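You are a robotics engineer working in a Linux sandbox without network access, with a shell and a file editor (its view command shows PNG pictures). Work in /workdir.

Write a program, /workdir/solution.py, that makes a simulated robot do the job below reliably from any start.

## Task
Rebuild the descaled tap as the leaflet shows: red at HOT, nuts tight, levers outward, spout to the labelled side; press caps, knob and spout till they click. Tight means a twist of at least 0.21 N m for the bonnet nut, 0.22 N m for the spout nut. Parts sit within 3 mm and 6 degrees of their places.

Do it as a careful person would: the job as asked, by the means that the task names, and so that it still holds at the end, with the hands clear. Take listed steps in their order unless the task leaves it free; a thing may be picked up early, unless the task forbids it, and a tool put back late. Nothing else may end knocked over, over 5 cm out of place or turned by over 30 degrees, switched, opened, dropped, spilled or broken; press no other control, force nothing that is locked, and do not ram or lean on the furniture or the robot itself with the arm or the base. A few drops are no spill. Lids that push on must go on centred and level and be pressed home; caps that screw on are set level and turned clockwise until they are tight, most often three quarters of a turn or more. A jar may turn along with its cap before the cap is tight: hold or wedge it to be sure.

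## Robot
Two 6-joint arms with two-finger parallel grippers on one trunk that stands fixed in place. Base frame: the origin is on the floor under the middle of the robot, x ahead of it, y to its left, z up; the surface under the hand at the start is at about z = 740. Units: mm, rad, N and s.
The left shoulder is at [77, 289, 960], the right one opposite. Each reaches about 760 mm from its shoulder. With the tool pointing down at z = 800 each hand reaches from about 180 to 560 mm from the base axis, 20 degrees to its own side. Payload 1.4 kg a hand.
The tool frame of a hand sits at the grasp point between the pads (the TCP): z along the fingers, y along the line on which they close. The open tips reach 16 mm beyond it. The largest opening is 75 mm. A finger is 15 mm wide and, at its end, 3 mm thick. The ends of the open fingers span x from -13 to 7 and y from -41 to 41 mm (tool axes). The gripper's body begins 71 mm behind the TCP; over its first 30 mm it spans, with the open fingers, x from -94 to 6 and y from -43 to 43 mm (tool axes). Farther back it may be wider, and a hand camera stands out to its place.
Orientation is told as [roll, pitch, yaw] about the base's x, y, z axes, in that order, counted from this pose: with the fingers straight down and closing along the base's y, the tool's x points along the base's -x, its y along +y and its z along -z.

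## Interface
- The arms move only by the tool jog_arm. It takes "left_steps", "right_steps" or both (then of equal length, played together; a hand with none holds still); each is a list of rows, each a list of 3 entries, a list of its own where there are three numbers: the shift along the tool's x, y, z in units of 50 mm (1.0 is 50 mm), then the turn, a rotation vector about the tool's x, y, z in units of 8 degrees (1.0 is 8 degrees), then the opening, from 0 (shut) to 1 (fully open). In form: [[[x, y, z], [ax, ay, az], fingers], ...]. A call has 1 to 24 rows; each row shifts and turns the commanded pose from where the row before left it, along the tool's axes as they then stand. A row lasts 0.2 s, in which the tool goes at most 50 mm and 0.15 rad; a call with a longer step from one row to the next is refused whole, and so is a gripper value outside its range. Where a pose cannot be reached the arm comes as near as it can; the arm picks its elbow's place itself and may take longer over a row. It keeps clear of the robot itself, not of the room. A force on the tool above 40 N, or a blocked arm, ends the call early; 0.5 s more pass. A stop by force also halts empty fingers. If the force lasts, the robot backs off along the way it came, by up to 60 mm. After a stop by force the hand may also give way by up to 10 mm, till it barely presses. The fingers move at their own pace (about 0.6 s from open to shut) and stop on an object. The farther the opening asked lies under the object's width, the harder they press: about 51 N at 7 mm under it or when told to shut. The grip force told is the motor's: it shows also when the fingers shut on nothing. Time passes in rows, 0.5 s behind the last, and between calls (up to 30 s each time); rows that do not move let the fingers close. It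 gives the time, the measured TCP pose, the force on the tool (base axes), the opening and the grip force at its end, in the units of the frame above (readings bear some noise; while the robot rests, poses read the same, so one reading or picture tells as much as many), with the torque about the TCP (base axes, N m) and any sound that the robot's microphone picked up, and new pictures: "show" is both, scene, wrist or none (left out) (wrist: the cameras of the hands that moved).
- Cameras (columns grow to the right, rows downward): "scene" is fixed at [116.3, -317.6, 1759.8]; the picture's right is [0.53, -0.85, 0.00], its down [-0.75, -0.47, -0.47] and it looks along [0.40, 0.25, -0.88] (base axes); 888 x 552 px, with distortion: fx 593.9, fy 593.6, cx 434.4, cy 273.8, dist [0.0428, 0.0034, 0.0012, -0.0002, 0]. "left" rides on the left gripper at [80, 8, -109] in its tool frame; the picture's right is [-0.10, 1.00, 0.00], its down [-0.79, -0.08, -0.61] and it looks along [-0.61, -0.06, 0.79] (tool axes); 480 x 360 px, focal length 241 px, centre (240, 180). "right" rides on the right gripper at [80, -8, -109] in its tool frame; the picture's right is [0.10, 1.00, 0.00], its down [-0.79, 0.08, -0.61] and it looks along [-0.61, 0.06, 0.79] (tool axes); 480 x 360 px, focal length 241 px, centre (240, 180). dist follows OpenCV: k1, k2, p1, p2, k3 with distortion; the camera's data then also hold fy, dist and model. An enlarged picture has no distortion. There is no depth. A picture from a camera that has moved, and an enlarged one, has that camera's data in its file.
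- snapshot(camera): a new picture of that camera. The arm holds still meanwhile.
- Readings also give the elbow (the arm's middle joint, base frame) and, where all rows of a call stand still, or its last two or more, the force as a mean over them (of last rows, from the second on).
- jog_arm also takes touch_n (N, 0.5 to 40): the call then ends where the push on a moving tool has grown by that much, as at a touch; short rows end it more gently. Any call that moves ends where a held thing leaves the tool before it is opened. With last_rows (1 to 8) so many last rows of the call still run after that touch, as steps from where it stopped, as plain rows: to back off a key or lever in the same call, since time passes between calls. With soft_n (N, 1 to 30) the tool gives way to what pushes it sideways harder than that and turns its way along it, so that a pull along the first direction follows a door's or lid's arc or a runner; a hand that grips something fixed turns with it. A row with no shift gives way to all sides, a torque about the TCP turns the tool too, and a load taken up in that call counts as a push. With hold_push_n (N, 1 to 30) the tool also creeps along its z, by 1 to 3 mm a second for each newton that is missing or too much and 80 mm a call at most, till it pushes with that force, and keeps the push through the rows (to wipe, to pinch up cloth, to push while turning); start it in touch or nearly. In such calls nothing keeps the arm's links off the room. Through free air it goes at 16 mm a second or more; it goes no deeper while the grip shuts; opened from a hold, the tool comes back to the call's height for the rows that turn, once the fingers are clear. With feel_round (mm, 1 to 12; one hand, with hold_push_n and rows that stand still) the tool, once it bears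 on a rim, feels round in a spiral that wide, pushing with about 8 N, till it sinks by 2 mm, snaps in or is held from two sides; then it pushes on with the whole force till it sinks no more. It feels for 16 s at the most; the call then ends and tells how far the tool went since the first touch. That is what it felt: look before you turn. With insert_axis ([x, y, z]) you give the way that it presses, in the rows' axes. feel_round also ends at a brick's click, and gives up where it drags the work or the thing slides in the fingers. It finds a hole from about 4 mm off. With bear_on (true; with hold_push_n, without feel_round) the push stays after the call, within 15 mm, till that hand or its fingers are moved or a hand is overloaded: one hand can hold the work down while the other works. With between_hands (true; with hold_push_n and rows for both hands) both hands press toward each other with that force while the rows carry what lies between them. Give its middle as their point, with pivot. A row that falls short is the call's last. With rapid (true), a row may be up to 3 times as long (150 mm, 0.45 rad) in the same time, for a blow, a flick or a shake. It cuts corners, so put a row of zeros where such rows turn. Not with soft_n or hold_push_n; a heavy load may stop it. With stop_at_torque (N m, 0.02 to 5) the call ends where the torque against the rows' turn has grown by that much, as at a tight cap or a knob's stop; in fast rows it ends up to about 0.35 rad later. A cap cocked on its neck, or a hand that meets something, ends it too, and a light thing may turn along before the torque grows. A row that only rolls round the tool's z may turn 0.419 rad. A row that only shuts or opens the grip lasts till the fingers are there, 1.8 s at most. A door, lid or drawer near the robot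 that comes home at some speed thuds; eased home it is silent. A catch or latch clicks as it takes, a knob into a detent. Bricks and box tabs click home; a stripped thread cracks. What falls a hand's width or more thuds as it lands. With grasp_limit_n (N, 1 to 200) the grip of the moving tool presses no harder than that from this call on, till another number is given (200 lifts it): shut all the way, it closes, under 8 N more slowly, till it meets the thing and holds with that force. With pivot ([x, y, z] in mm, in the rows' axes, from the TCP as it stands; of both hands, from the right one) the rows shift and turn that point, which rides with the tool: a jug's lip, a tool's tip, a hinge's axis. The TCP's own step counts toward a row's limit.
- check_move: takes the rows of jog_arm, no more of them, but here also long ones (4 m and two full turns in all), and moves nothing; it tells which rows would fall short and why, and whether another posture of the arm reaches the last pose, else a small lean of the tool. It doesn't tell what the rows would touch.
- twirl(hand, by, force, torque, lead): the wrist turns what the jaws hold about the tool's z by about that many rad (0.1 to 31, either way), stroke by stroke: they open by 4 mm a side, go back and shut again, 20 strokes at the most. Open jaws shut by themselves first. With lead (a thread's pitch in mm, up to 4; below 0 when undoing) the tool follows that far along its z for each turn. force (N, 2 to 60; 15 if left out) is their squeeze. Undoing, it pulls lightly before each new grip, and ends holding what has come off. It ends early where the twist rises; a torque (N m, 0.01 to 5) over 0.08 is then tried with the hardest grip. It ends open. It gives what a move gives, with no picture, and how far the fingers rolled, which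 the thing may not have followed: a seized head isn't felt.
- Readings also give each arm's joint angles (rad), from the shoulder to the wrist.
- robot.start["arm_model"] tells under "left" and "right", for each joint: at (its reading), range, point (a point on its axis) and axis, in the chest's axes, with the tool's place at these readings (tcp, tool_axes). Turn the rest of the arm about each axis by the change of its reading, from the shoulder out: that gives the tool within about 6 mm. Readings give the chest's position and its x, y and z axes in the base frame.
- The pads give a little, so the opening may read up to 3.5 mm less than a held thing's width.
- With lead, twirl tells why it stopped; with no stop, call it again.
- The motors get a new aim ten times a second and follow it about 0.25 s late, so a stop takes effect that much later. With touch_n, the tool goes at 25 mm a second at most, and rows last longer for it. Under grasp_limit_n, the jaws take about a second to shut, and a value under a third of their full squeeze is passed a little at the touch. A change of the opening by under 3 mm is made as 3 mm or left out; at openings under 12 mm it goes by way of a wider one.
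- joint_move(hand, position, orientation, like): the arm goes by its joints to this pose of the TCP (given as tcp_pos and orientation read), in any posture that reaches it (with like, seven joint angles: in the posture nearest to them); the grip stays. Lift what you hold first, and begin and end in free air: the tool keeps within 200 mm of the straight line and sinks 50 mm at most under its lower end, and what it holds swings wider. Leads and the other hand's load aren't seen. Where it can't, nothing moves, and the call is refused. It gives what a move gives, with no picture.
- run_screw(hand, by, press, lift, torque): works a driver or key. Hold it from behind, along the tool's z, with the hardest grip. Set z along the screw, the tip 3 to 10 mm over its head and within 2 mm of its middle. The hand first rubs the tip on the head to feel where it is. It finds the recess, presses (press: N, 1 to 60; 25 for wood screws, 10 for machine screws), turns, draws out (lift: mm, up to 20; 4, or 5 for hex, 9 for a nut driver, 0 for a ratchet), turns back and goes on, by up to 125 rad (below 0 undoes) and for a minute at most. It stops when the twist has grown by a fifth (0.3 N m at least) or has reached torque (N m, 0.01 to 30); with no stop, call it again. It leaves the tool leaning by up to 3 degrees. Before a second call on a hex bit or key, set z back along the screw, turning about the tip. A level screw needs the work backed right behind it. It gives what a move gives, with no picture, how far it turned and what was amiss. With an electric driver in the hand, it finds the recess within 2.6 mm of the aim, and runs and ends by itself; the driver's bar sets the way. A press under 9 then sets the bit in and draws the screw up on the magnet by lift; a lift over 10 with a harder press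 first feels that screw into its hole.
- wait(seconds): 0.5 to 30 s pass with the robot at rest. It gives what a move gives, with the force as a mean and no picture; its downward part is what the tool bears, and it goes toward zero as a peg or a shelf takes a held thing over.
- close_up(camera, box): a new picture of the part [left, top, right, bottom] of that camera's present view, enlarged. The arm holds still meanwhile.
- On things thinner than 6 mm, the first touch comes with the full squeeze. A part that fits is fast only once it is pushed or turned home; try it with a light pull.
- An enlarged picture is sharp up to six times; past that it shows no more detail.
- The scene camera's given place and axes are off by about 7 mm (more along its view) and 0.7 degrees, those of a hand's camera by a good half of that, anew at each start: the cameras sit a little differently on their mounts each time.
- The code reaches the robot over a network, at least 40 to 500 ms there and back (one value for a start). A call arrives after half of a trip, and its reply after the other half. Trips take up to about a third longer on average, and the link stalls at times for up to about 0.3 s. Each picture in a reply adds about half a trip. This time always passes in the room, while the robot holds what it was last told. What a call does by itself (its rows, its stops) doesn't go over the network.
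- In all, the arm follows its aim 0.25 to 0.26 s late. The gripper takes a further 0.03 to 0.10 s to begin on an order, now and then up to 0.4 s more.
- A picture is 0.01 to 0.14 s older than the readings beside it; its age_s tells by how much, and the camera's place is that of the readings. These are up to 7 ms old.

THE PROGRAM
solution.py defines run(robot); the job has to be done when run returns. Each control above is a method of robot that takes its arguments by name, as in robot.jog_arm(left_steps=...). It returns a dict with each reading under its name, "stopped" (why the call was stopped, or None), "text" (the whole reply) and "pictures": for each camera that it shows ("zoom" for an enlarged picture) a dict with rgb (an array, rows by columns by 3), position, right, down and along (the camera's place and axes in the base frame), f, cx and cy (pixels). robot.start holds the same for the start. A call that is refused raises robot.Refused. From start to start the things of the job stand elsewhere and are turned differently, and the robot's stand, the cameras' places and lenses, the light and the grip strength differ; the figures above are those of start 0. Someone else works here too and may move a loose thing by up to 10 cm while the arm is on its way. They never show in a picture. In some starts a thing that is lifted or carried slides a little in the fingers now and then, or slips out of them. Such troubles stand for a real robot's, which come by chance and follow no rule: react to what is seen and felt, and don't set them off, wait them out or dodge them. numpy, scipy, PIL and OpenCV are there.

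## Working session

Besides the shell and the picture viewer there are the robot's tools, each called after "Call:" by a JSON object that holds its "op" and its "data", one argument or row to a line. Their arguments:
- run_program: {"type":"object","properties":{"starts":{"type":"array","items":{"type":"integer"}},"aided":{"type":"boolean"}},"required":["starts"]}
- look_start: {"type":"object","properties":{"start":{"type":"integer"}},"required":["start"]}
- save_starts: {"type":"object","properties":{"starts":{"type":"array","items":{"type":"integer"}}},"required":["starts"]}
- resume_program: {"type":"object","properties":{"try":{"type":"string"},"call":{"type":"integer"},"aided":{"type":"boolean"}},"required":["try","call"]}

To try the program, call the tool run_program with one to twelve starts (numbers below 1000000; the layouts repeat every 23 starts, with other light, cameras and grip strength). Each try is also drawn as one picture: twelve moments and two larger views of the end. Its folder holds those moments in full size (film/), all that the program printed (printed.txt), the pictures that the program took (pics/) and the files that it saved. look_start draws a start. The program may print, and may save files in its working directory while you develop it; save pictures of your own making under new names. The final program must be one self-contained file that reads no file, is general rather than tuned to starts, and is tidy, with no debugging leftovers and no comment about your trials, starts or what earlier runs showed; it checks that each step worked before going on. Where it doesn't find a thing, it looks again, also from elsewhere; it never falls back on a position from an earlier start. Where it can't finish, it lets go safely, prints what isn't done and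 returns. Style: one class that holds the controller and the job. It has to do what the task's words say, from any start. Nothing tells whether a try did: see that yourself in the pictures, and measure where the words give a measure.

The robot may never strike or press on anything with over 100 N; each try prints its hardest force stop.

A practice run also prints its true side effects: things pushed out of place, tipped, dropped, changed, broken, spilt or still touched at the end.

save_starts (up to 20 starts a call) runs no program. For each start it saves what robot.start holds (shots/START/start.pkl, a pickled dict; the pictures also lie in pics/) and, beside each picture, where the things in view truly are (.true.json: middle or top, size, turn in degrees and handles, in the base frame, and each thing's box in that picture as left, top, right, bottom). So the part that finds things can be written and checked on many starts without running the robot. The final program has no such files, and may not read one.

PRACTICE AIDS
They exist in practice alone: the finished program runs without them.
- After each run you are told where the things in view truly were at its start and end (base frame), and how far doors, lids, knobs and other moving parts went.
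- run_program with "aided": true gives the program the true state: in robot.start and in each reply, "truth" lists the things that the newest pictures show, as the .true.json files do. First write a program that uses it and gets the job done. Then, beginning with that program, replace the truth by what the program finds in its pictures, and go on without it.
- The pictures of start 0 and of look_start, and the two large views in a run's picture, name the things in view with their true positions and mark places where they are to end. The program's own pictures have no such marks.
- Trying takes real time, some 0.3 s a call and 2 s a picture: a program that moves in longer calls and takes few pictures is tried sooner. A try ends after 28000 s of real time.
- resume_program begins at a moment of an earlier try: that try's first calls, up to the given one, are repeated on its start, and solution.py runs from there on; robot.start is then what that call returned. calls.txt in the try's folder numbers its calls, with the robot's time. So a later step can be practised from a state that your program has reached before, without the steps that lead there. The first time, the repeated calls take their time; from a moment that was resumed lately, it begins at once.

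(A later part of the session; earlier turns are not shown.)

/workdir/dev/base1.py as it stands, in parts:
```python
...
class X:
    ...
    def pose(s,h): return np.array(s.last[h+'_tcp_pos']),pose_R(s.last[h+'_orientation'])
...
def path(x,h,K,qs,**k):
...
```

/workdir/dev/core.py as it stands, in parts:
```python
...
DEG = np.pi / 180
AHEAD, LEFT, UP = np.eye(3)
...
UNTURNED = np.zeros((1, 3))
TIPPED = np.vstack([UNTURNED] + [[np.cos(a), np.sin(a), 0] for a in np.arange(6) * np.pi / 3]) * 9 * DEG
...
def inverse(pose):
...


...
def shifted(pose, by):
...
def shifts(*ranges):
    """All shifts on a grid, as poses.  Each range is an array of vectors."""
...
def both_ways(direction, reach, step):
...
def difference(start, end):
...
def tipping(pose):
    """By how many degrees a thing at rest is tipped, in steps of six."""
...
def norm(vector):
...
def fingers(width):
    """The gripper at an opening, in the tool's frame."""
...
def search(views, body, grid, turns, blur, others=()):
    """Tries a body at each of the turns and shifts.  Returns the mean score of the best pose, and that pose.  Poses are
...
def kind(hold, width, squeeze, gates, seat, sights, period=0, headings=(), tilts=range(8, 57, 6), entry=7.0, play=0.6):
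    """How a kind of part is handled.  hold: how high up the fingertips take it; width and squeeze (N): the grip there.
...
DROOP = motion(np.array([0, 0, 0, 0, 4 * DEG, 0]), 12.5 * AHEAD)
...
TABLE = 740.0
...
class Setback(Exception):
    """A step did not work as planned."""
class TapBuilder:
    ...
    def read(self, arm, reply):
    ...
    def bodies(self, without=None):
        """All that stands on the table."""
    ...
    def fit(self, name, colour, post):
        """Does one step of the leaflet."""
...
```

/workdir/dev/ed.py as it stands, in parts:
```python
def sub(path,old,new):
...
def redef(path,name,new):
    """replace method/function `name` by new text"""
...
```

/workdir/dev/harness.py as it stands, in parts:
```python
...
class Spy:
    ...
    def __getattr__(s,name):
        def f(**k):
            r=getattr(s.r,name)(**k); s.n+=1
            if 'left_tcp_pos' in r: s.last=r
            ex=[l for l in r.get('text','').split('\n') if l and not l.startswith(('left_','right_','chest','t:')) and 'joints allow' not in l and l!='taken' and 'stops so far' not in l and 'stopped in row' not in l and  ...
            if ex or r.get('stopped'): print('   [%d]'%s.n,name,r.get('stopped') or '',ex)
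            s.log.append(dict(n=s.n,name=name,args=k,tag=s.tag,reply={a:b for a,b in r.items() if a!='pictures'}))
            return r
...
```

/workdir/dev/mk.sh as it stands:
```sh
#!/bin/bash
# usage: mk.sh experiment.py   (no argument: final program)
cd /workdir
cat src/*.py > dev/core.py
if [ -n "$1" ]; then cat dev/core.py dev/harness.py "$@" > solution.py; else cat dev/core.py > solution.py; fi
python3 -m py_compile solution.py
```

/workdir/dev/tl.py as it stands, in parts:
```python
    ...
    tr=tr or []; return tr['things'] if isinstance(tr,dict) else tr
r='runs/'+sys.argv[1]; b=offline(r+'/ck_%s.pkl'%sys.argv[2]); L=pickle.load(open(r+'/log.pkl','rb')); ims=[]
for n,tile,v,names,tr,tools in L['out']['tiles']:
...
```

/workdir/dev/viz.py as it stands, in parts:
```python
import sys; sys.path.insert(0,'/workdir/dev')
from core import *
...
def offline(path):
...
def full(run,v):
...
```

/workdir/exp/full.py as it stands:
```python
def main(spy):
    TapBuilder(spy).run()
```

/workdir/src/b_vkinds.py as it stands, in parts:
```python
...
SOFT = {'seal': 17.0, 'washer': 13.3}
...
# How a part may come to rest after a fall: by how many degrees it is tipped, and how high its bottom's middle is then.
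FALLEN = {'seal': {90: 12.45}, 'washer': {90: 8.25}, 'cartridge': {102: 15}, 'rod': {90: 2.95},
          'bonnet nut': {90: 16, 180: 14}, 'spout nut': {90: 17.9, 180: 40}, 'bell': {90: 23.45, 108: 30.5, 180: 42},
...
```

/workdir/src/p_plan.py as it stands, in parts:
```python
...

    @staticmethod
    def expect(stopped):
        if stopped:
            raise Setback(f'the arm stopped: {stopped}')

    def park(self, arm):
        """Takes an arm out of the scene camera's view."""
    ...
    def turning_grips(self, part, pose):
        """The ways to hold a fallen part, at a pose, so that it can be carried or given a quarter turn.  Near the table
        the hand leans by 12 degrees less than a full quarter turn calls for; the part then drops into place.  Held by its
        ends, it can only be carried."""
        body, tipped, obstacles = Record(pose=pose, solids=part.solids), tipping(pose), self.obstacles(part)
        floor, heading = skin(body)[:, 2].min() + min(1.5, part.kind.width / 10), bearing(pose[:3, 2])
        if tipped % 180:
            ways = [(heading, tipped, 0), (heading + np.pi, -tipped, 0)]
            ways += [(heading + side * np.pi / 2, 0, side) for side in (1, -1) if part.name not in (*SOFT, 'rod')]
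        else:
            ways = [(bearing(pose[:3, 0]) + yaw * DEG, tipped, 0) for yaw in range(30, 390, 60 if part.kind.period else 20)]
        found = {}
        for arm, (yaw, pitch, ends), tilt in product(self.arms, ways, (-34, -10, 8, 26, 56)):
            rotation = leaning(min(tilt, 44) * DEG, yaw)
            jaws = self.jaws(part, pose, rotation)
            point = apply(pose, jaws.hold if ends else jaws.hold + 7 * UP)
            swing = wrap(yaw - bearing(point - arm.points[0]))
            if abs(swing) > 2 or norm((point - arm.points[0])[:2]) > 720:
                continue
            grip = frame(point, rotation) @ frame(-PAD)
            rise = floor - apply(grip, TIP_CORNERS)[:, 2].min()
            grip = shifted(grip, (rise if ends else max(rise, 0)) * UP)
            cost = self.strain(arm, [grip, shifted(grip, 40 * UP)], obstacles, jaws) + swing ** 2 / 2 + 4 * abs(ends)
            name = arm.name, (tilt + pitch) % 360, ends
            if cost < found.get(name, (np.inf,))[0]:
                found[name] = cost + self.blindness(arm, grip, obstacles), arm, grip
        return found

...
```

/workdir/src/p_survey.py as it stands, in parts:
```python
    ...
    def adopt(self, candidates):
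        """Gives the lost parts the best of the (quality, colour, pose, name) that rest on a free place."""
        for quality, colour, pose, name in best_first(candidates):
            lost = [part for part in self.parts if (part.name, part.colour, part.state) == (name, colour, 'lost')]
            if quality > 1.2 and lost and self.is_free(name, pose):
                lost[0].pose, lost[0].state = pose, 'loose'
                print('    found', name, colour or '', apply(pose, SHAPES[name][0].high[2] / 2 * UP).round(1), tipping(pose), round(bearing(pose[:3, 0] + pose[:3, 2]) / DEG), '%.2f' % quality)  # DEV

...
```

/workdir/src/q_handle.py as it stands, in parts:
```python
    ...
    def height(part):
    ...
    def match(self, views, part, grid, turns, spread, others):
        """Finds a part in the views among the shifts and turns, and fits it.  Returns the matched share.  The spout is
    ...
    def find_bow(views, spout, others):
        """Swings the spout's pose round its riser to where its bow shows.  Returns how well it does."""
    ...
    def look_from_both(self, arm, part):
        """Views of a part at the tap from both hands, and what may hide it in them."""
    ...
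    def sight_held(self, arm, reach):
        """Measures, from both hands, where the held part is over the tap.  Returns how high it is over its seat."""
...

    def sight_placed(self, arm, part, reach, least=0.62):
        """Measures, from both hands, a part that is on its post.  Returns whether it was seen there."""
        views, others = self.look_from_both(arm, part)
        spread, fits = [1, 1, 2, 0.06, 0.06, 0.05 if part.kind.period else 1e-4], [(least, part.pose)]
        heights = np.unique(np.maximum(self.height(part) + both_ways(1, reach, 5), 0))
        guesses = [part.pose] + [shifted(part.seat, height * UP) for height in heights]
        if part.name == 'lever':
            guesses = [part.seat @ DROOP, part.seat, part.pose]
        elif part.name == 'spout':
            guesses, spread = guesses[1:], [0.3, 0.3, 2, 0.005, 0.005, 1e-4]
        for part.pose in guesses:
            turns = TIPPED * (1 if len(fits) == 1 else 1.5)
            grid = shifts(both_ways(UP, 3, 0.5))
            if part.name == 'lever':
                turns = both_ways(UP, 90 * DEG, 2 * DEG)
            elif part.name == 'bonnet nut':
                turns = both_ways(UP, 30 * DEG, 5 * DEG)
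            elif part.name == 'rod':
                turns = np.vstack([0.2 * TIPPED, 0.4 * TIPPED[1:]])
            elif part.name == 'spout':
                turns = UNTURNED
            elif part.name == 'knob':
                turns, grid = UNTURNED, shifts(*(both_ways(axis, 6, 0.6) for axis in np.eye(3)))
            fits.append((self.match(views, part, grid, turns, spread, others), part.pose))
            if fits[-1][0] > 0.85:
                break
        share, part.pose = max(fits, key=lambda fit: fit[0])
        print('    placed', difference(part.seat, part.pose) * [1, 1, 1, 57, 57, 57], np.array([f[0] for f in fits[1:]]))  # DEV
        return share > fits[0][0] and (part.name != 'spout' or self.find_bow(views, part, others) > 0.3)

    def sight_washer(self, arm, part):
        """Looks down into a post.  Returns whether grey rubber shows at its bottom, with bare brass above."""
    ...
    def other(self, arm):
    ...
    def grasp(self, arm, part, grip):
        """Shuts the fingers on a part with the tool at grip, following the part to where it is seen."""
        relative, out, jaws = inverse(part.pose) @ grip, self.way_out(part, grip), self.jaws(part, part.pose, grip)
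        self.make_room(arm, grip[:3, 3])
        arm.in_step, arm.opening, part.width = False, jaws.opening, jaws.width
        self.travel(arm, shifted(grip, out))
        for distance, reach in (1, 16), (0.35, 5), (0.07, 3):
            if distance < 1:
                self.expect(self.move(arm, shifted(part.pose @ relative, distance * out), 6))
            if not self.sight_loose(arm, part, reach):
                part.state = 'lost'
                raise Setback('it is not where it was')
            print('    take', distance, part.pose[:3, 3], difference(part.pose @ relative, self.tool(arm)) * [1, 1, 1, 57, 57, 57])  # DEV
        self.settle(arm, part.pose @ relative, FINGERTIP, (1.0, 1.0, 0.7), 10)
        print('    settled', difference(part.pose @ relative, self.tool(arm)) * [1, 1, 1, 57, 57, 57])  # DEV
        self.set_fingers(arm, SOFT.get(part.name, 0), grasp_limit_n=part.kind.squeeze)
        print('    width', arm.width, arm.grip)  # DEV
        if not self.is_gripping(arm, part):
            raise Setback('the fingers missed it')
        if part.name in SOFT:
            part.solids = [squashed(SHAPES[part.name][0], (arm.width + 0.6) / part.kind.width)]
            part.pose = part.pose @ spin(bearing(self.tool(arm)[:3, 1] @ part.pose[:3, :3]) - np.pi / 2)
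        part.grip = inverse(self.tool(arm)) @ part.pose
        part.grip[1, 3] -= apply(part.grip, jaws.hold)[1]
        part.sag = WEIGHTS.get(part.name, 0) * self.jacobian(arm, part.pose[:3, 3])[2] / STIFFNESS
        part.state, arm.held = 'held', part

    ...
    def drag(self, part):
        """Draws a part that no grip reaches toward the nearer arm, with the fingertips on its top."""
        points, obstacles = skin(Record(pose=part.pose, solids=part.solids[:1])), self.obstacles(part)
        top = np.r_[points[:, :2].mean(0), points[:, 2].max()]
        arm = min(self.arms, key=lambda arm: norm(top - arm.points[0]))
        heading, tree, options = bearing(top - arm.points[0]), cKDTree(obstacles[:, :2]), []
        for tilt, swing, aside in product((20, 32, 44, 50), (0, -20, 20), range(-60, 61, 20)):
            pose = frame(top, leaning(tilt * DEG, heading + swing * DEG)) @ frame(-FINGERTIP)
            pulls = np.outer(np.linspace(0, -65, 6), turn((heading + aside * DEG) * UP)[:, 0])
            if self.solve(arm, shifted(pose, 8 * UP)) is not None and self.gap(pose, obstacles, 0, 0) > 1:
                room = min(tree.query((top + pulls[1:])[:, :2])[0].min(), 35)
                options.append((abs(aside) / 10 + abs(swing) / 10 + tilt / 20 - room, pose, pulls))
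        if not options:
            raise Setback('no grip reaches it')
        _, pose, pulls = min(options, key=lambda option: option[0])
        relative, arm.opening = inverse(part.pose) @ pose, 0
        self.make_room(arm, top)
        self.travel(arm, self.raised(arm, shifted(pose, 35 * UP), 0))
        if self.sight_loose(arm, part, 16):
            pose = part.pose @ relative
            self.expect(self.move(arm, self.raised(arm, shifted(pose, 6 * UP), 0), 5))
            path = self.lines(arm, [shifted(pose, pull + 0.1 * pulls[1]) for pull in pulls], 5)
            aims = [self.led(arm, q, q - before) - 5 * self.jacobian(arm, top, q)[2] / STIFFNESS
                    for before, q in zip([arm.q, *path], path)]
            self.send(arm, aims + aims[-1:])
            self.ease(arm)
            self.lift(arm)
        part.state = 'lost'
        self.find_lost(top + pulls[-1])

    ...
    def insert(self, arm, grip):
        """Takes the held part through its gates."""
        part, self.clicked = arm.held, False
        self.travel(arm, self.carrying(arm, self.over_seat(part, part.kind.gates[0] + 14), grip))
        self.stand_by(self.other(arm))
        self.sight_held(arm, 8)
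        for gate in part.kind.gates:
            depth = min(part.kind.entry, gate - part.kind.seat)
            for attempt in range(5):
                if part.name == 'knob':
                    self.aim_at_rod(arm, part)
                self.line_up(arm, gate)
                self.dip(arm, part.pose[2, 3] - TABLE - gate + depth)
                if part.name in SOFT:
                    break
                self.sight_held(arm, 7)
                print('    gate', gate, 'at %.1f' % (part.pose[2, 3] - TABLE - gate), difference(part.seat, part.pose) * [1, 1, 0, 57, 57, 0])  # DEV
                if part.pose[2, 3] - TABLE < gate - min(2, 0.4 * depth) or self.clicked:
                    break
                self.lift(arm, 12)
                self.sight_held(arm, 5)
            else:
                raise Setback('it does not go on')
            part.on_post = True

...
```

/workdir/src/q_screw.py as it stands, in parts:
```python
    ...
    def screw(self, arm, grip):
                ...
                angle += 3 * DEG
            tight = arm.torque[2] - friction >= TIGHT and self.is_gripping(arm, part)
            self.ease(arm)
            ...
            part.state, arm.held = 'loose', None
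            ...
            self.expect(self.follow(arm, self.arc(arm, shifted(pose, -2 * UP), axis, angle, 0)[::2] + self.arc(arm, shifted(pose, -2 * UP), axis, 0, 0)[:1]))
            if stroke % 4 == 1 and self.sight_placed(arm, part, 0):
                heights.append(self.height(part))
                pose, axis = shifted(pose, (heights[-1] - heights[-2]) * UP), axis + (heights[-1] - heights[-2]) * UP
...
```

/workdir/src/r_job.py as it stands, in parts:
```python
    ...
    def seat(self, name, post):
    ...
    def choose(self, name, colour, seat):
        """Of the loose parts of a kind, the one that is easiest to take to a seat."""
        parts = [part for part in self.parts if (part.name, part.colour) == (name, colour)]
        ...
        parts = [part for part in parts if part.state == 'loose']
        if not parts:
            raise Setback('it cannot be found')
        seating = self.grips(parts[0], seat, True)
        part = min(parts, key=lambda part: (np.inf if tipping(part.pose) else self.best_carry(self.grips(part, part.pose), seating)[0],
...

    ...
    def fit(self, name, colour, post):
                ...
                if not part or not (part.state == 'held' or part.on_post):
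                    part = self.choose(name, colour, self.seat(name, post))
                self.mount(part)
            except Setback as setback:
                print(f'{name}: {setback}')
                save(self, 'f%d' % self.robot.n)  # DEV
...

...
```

```bash
cd /workdir && cat dev/ed.py && python3 - <<'E'
import sys; sys.path.insert(0,'/workdir/dev')
from ed import *
H='src/q_handle.py'; J='src/r_job.py'; S='src/p_survey.py'
sub(H,"""    @staticmethod
    def turned(part):""","""    @staticmethod
    def off_centre(part):
        return norm((part.pose - part.seat)[:2, 3])

    @staticmethod
    def turned(part):""")
sub(H,"def sight_placed(self, arm, part, reach, least=0.62):","def sight_placed(self, arm, part, reach):")
sub(H,"[(least, part.pose)]","[(0.68, part.pose)]")
sub(H,"""        for part.pose in guesses:
            turns = TIPPED * (1 if len(fits) == 1 else 1.5)
            grid = shifts(both_ways(UP, 3, 0.5))
""","""        for guess in guesses:
            part.pose, turns, grid = guess, TIPPED * (1 if len(fits) == 1 else 1.5), shifts(both_ways(UP, 3, 0.5))
""")
sub(H,"""            fits.append((self.match(views, part, grid, turns, spread, others), part.pose))
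            if fits[-1][0] > 0.85:""","""            share = self.match(views, part, grid, turns, spread, others)
            possible = self.height(part) > -2 and self.off_centre(part) < 9
            fits.append((possible * (share - 0.1 * (part.name in SOFT)), part.pose))
            if fits[-1][0] > 0.85:""")
sub(H,"""                if part.name in SOFT:
                    break
                self.sight_held(arm, 7)
""","""                self.sight_held(arm, 7)
""")
sub(H,"""                if part.pose[2, 3] - TABLE < gate - min(2, 0.4 * depth) or self.clicked:
                    break
""","""                if part.name in SOFT:
                    if self.off_centre(part) < 0.9 + 0.15 * attempt:
                        break
                elif part.pose[2, 3] - TABLE < gate - min(2, 0.4 * depth) or self.clicked:
                    break
""")
sub(H,'''        """Takes the held part through its gates."""''','''        """Takes the held part through its gates.  Pinched rubber does not fit: it is set down squarely on its post."""''')
sub(H,"""        if not options:
            raise Setback('no grip reaches it')
        _, pose, pulls""","""        if not options or tipping(part.pose) % 180:
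            raise Setback('no grip reaches it')
        _, pose, pulls""")
sub(J,"""        if not parts:
            raise Setback('it cannot be found')
        seating""","""        if not parts:
            return None
        seating""")
sub(J,'''"""Of the loose parts of a kind, the one that is easiest to take to a seat."""''','''"""Of the loose parts of a kind, the one that is easiest to take to a seat; None if there is none to be found."""''')
sub(J,"""                    part = self.choose(name, colour, self.seat(name, post))
""","""                    part = self.choose(name, colour, self.seat(name, post))
                if not part:
                    break
""")
sub(J,"""            part.on_post = self.sight_placed(self.right, part, 60, 0.62 if part.state == 'loose' else 0.75) or \\
                part.name == 'washer' and self.sight_washer(self.right, part)""","""            part.on_post = self.sight_placed(self.right, part, 60) or part.name == 'washer' and self.sight_washer(self.right, part)""")
sub('src/b_vkinds.py',"'cartridge': {102: 15}, 'rod': {90: 2.95},","'cartridge': {102: 15},")
sub('src/p_plan.py',"if part.name not in (*SOFT, 'rod')]","if part.name not in SOFT]")
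sub(S,"if quality > 1.2 and lost","if quality > (1.36 if tipping(pose) else 1.2) and lost")
sub('src/q_screw.py',"""            if stroke % 4 == 1 and self.sight_placed(arm, part, 0):
                heights.append""","""            if stroke % 4 == 1:
                if not self.sight_placed(arm, part, 5):
                    raise Setback('it cannot be seen on its post')
                heights.append""")
sub('dev/harness.py',"            r=getattr(s.r,name)(**k); s.n+=1\n","            if s.last['t']>CAP: raise TimeoutError('cap')\n            r=getattr(s.r,name)(**k); s.n+=1\n")
sub('dev/harness.py',"OUT={}\n","OUT={}; CAP=4800\n")
E
grep -n "rod" src/p_survey.py src/q_handle.py | head -20
```

```text
def sub(path,old,new):
    path='/workdir/'+path; s=open(path).read(); assert s.count(old)==1,(path,old,s.count(old)); open(path,'w').write(s.replace(old,new))
def redef(path,name,new):
    """replace method/function `name` by new text"""
    import re
    path='/workdir/'+path; L=open(path).read().split('\n')
    i=[k for k,l in enumerate(L) if re.match(r'\s*def %s\('%name,l) and len(l)-len(l.lstrip())<=4]; assert len(i)==1,(name,i); i=i[0]
    ind=len(L[i])-len(L[i].lstrip()); j=i+1
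    while j<len(L) and (not L[j].strip() or len(L[j])-len(L[j].lstrip())>ind): j+=1
    while not L[j-1].strip(): j-=1
    if L[i-1].strip()=='@staticmethod': i-=1
    new=new.strip('\n')
    open(path,'w').write('\n'.join(L[:i]+([new] if new else [])+L[j+(0 if new else 1):]))
src/p_survey.py:98:            lean = 0.02 if name == 'rod' and racked else 0.003
src/q_handle.py:55:        lean = 0.02 if (part.name == 'rod' or part.on_post) and not tipping(before) else 0.001
src/q_handle.py:57:        if part.name == 'rod':
src/q_handle.py:76:        steps = [np.r_[4 * a * along, 0.02 * (b * right + c * down)] for a, b, c in product((0, -1, 1), repeat=3)]
src/q_handle.py:150:            elif part.name == 'rod':
src/q_handle.py:283:        for tilt, swing, aside in product((20, 32, 44, 50), (0, -20, 20), range(-60, 61, 20)):
src/q_handle.py:339:    def aim_at_rod(self, arm, knob):
src/q_handle.py:340:        """The rod has play in its guide, so the knob goes to where the rod is seen."""
src/q_handle.py:341:        rod = next(part for part in self.parts if part.name == 'rod')
src/q_handle.py:342:        if not self.sight_placed(arm, rod, 0):
src/q_handle.py:343:            raise Setback('the rod cannot be seen')
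src/q_handle.py:344:        knob.seat = frame([*apply(rod.pose, 90 * UP)[:2], knob.seat[2, 3]])
src/q_handle.py:356:                    self.aim_at_rod(arm, part)
```

```bash
cd /workdir && python3 - <<'E'
import re,glob,collections,numpy as np
for r in sorted(glob.glob('runs/05[0-3]*')):
    name=None; ck=''
    for l in open(r+'/trace.txt'):
        if l.startswith('##'): name=re.match(r'## (.*?) (left|right)',l).group(1)
        if l.startswith('== '): ck=l.split()[2]
        m=re.match(r'\s+placed \[(.*?)\] \[(.*?)\]',l)
        if m and name:
            d=np.array(m.group(1).split(),float); s=np.array(m.group(2).split(),float).max()
            if (0.6<s<0.8 and d[2]>-2) or (s<=0.6 and '050' in r): print(r[5:],ck,name,s,d.round(1))
E
```

```text
050_start1 h271 seal 0.73 [  0.6  -0.3   9.5 -15.9  -0.8  -0.1]
050_start1 h271 seal 0.76 [  0.3  -0.8   9.2 -17.8  -7.8  -1.4]
050_start5 h1179 bell 0.78 [-0.3  0.  -0.7 -0.1  0.6 -0. ]
050_start7 9 spout nut 0.79 [ 0.4  0.   0.2  0.4 -0.7  0. ]
051_start4 h561 cartridge 0.71 [ -0.2  -0.6   3.   -0.1  -1.  -59.4]
053_start3 h2382 cap 0.72 [ 0.2  0.1 43.5 -5.6 10.2  0. ]
053_start3 h2382 cap 0.71 [ 0.6  0.3 65.2 -0.2  1.6  0. ]
053_start3 h2382 cap 0.73 [-0.4  1.3 62.2  2.1 12.5 -0.2]
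053_start3 h2382 cap 0.79 [-1.   1.8 63.   0.4 20.  -0.4]
053_start3 h2382 cap 0.71 [ 0.4  0.2 63.6 -6.4 12.7  0.1]
053_start3 h2382 cap 0.75 [ 0.3  0.6 62.5  0.4 20.   1.4]
053_start4 h3889 cap 0.75 [ 0.   0.  -1.2 13.2 -0.3  0. ]
053_start8 f2848 bonnet nut 0.66 [ 1.2 -0.4 57.5  0.3 -0.2  3.7]
```

```bash
cd /workdir && python3 - <<'E'
import sys; sys.path.insert(0,'/workdir/dev')
from ed import *
redef('src/q_handle.py','sight_placed','''
    def sight_placed(self, arm, part, reach):
        """Measures, from both hands, a part that is on its post, within reach mm of the height at which it is thought to
        be.  Returns whether it was seen there."""
        views, others = self.look_from_both(arm, part)
        spread, fits = [1, 1, 2, 0.06, 0.06, 0.05 if part.kind.period else 1e-4], [(0.68, part.pose)]
        highest = part.kind.gates[0] - part.kind.seat
        heights = np.unique(np.clip(self.height(part) + both_ways(1, reach, 5), 0, highest))
        guesses = [part.pose] + [shifted(part.seat, height * UP) for height in heights]
        turns, grid = np.vstack([TIPPED, 1.7 * TIPPED[1:]]), shifts(both_ways(UP, 3, 0.5))
        if part.name == 'seal':
            turns = np.vstack([turns, 2.8 * TIPPED[1:]])
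        elif part.name == 'bonnet nut':
            turns = both_ways(UP, 30 * DEG, 5 * DEG)
        elif part.name == 'lever':
            guesses, turns = [part.seat @ DROOP, part.seat, part.pose], both_ways(UP, 90 * DEG, 2 * DEG)
        elif part.name == 'rod':
            turns = np.vstack([0.2 * TIPPED, 0.4 * TIPPED[1:]])
        elif part.name == 'knob':
            turns, grid = UNTURNED, shifts(*(both_ways(axis, 6, 0.6) for axis in np.eye(3)))
        elif part.name == 'spout':
            guesses, turns, spread = guesses[1:], UNTURNED, [0.3, 0.3, 2, 0.005, 0.005, 1e-4]
        for guess in guesses:
            part.pose = guess
            share = self.match(views, part, grid, turns, spread, others)
            if -2 < self.height(part) < highest + 3 and self.off_centre(part) < 9:
                fits.append((share - 0.1 * (part.name in SOFT), part.pose))
                if share > 0.87:
                    break
        share, part.pose = max(fits, key=lambda fit: fit[0])
        print('    placed', difference(part.seat, part.pose) * [1, 1, 1, 57, 57, 57], np.array([f[0] for f in fits[1:]] + [0]))  # DEV
        return share > fits[0][0] and (part.name != 'spout' or self.find_bow(views, part, others) > 0.3)
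''')
E
dev/mk.sh exp/lib.py exp/full.py
cat > dev/sp2.py <<'E'
from viz import *
import sys,core
core.TapBuilder.note=lambda *a:None
for run,tag in [('050_start1','h271'),('053_start3','h277')]+[(r[5:],None) for r in sorted(glob.glob('runs/05[03]_*')) if r not in ('runs/050_start1','runs/053_start3')]:
    run='runs/'+run
    if tag is None:
        L=open(run+'/trace.txt').read(); L=L[L.index('## seal'):]; tag=re.search(r'checkpoint (h\d+)',L).group(1)
    b=offline(run+'/ck_%s.pkl'%tag); core.TapBuilder.note=lambda *a:None; n=int(tag[1:])
    N=pickle.load(open(run+'/log.pkl','rb'))['out']['notes']; N=[x for x in N if x['tag']=='match' and x['n']>n][:2]
    views=[full(run,x['view']) for x in N]; part=[p for p in b.parts if p.name=='seal'][0]
    arm=part.route[0]; eyes=[arm,b.other(arm)]
    others=[Record(pose=v.pose@inverse(e.mount),solids=fingers(e.width)) for v,e in zip(views,eyes)]+b.bodies(part)
    b.look_from_both=lambda *a:(views,others); t=time.time(); print(run,b.sight_placed(arm,part,15),round(time.time()-t,1))
E
python3 dev/sp2.py
```

```text
Traceback (most recent call last):
  File "/workdir/dev/sp2.py", line 11, in <module>
    arm=part.route[0]; eyes=[arm,b.other(arm)]
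        ~~~~~~~~~~^^^
TypeError: 'NoneType' object is not subscriptable
```

```bash
cd /workdir && sed -i "s/arm=part.route\[0\]; /arm=b.right; /" dev/sp2.py && python3 dev/sp2.py
```

```text
    placed [  0.26  -0.06   9.5  -25.2   -9.34  -2.15] [0.48 0.61 0.86 0.  ]
runs/050_start1 True 0.6
    placed [ 1.89  0.54 19.45  0.43 -1.39 23.47] [0.42 0.59 0.44 0.46 0.  ]
runs/053_start3 False 0.7
    placed [ 0.22 -0.36 11.69  2.14 -6.98  0.12] [0.43 0.55 0.88 0.  ]
runs/050_start0 True 0.5
    placed [ -0.36   0.18  11.68 -11.42  -2.24  23.11] [0.88 0.  ]
runs/050_start2 True 0.2
    placed [  0.57  -0.3    9.79 -15.49 -17.63   0.58] [0.41 0.4  0.89 0.  ]
runs/050_start5 True 0.6
    placed [ 0.28 -0.02 12.51  2.34  0.44 21.35] [0.9 0. ]
runs/050_start6 True 0.2
    placed [ 0.07 -0.07 12.05  7.78  3.22  0.42] [0.42 0.39 0.88 0.  ]
runs/050_start7 True 0.6
    placed [  0.05  -0.17  10.03 -21.57  -5.94  -1.32] [0.43 0.54 0.9  0.  ]
runs/053_start0 True 0.6
    placed [-0.13  0.15 11.68 10.88  1.45 23.61] [0.88 0.  ]
runs/053_start2 True 0.2
    placed [ 0.33  0.22 11.46 -8.89 -3.1  -0.24] [0.45 0.49 0.89 0.  ]
runs/053_start4 True 0.6
    placed [ -0.05   0.44  11.74 -10.97  -4.27  -0.58] [0.41 0.46 0.88 0.  ]
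runs/053_start6 True 0.6
    placed [ 0.47 -0.21 10.93 15.98  3.2  20.76] [0.89 0.  ]
runs/053_start8 True 0.2
```

```bash
cd /workdir && dev/mk.sh exp/lib.py exp/full.py && rm -rf runs/00* runs/01* runs/02* runs/03*
```

```text
(no output)
```

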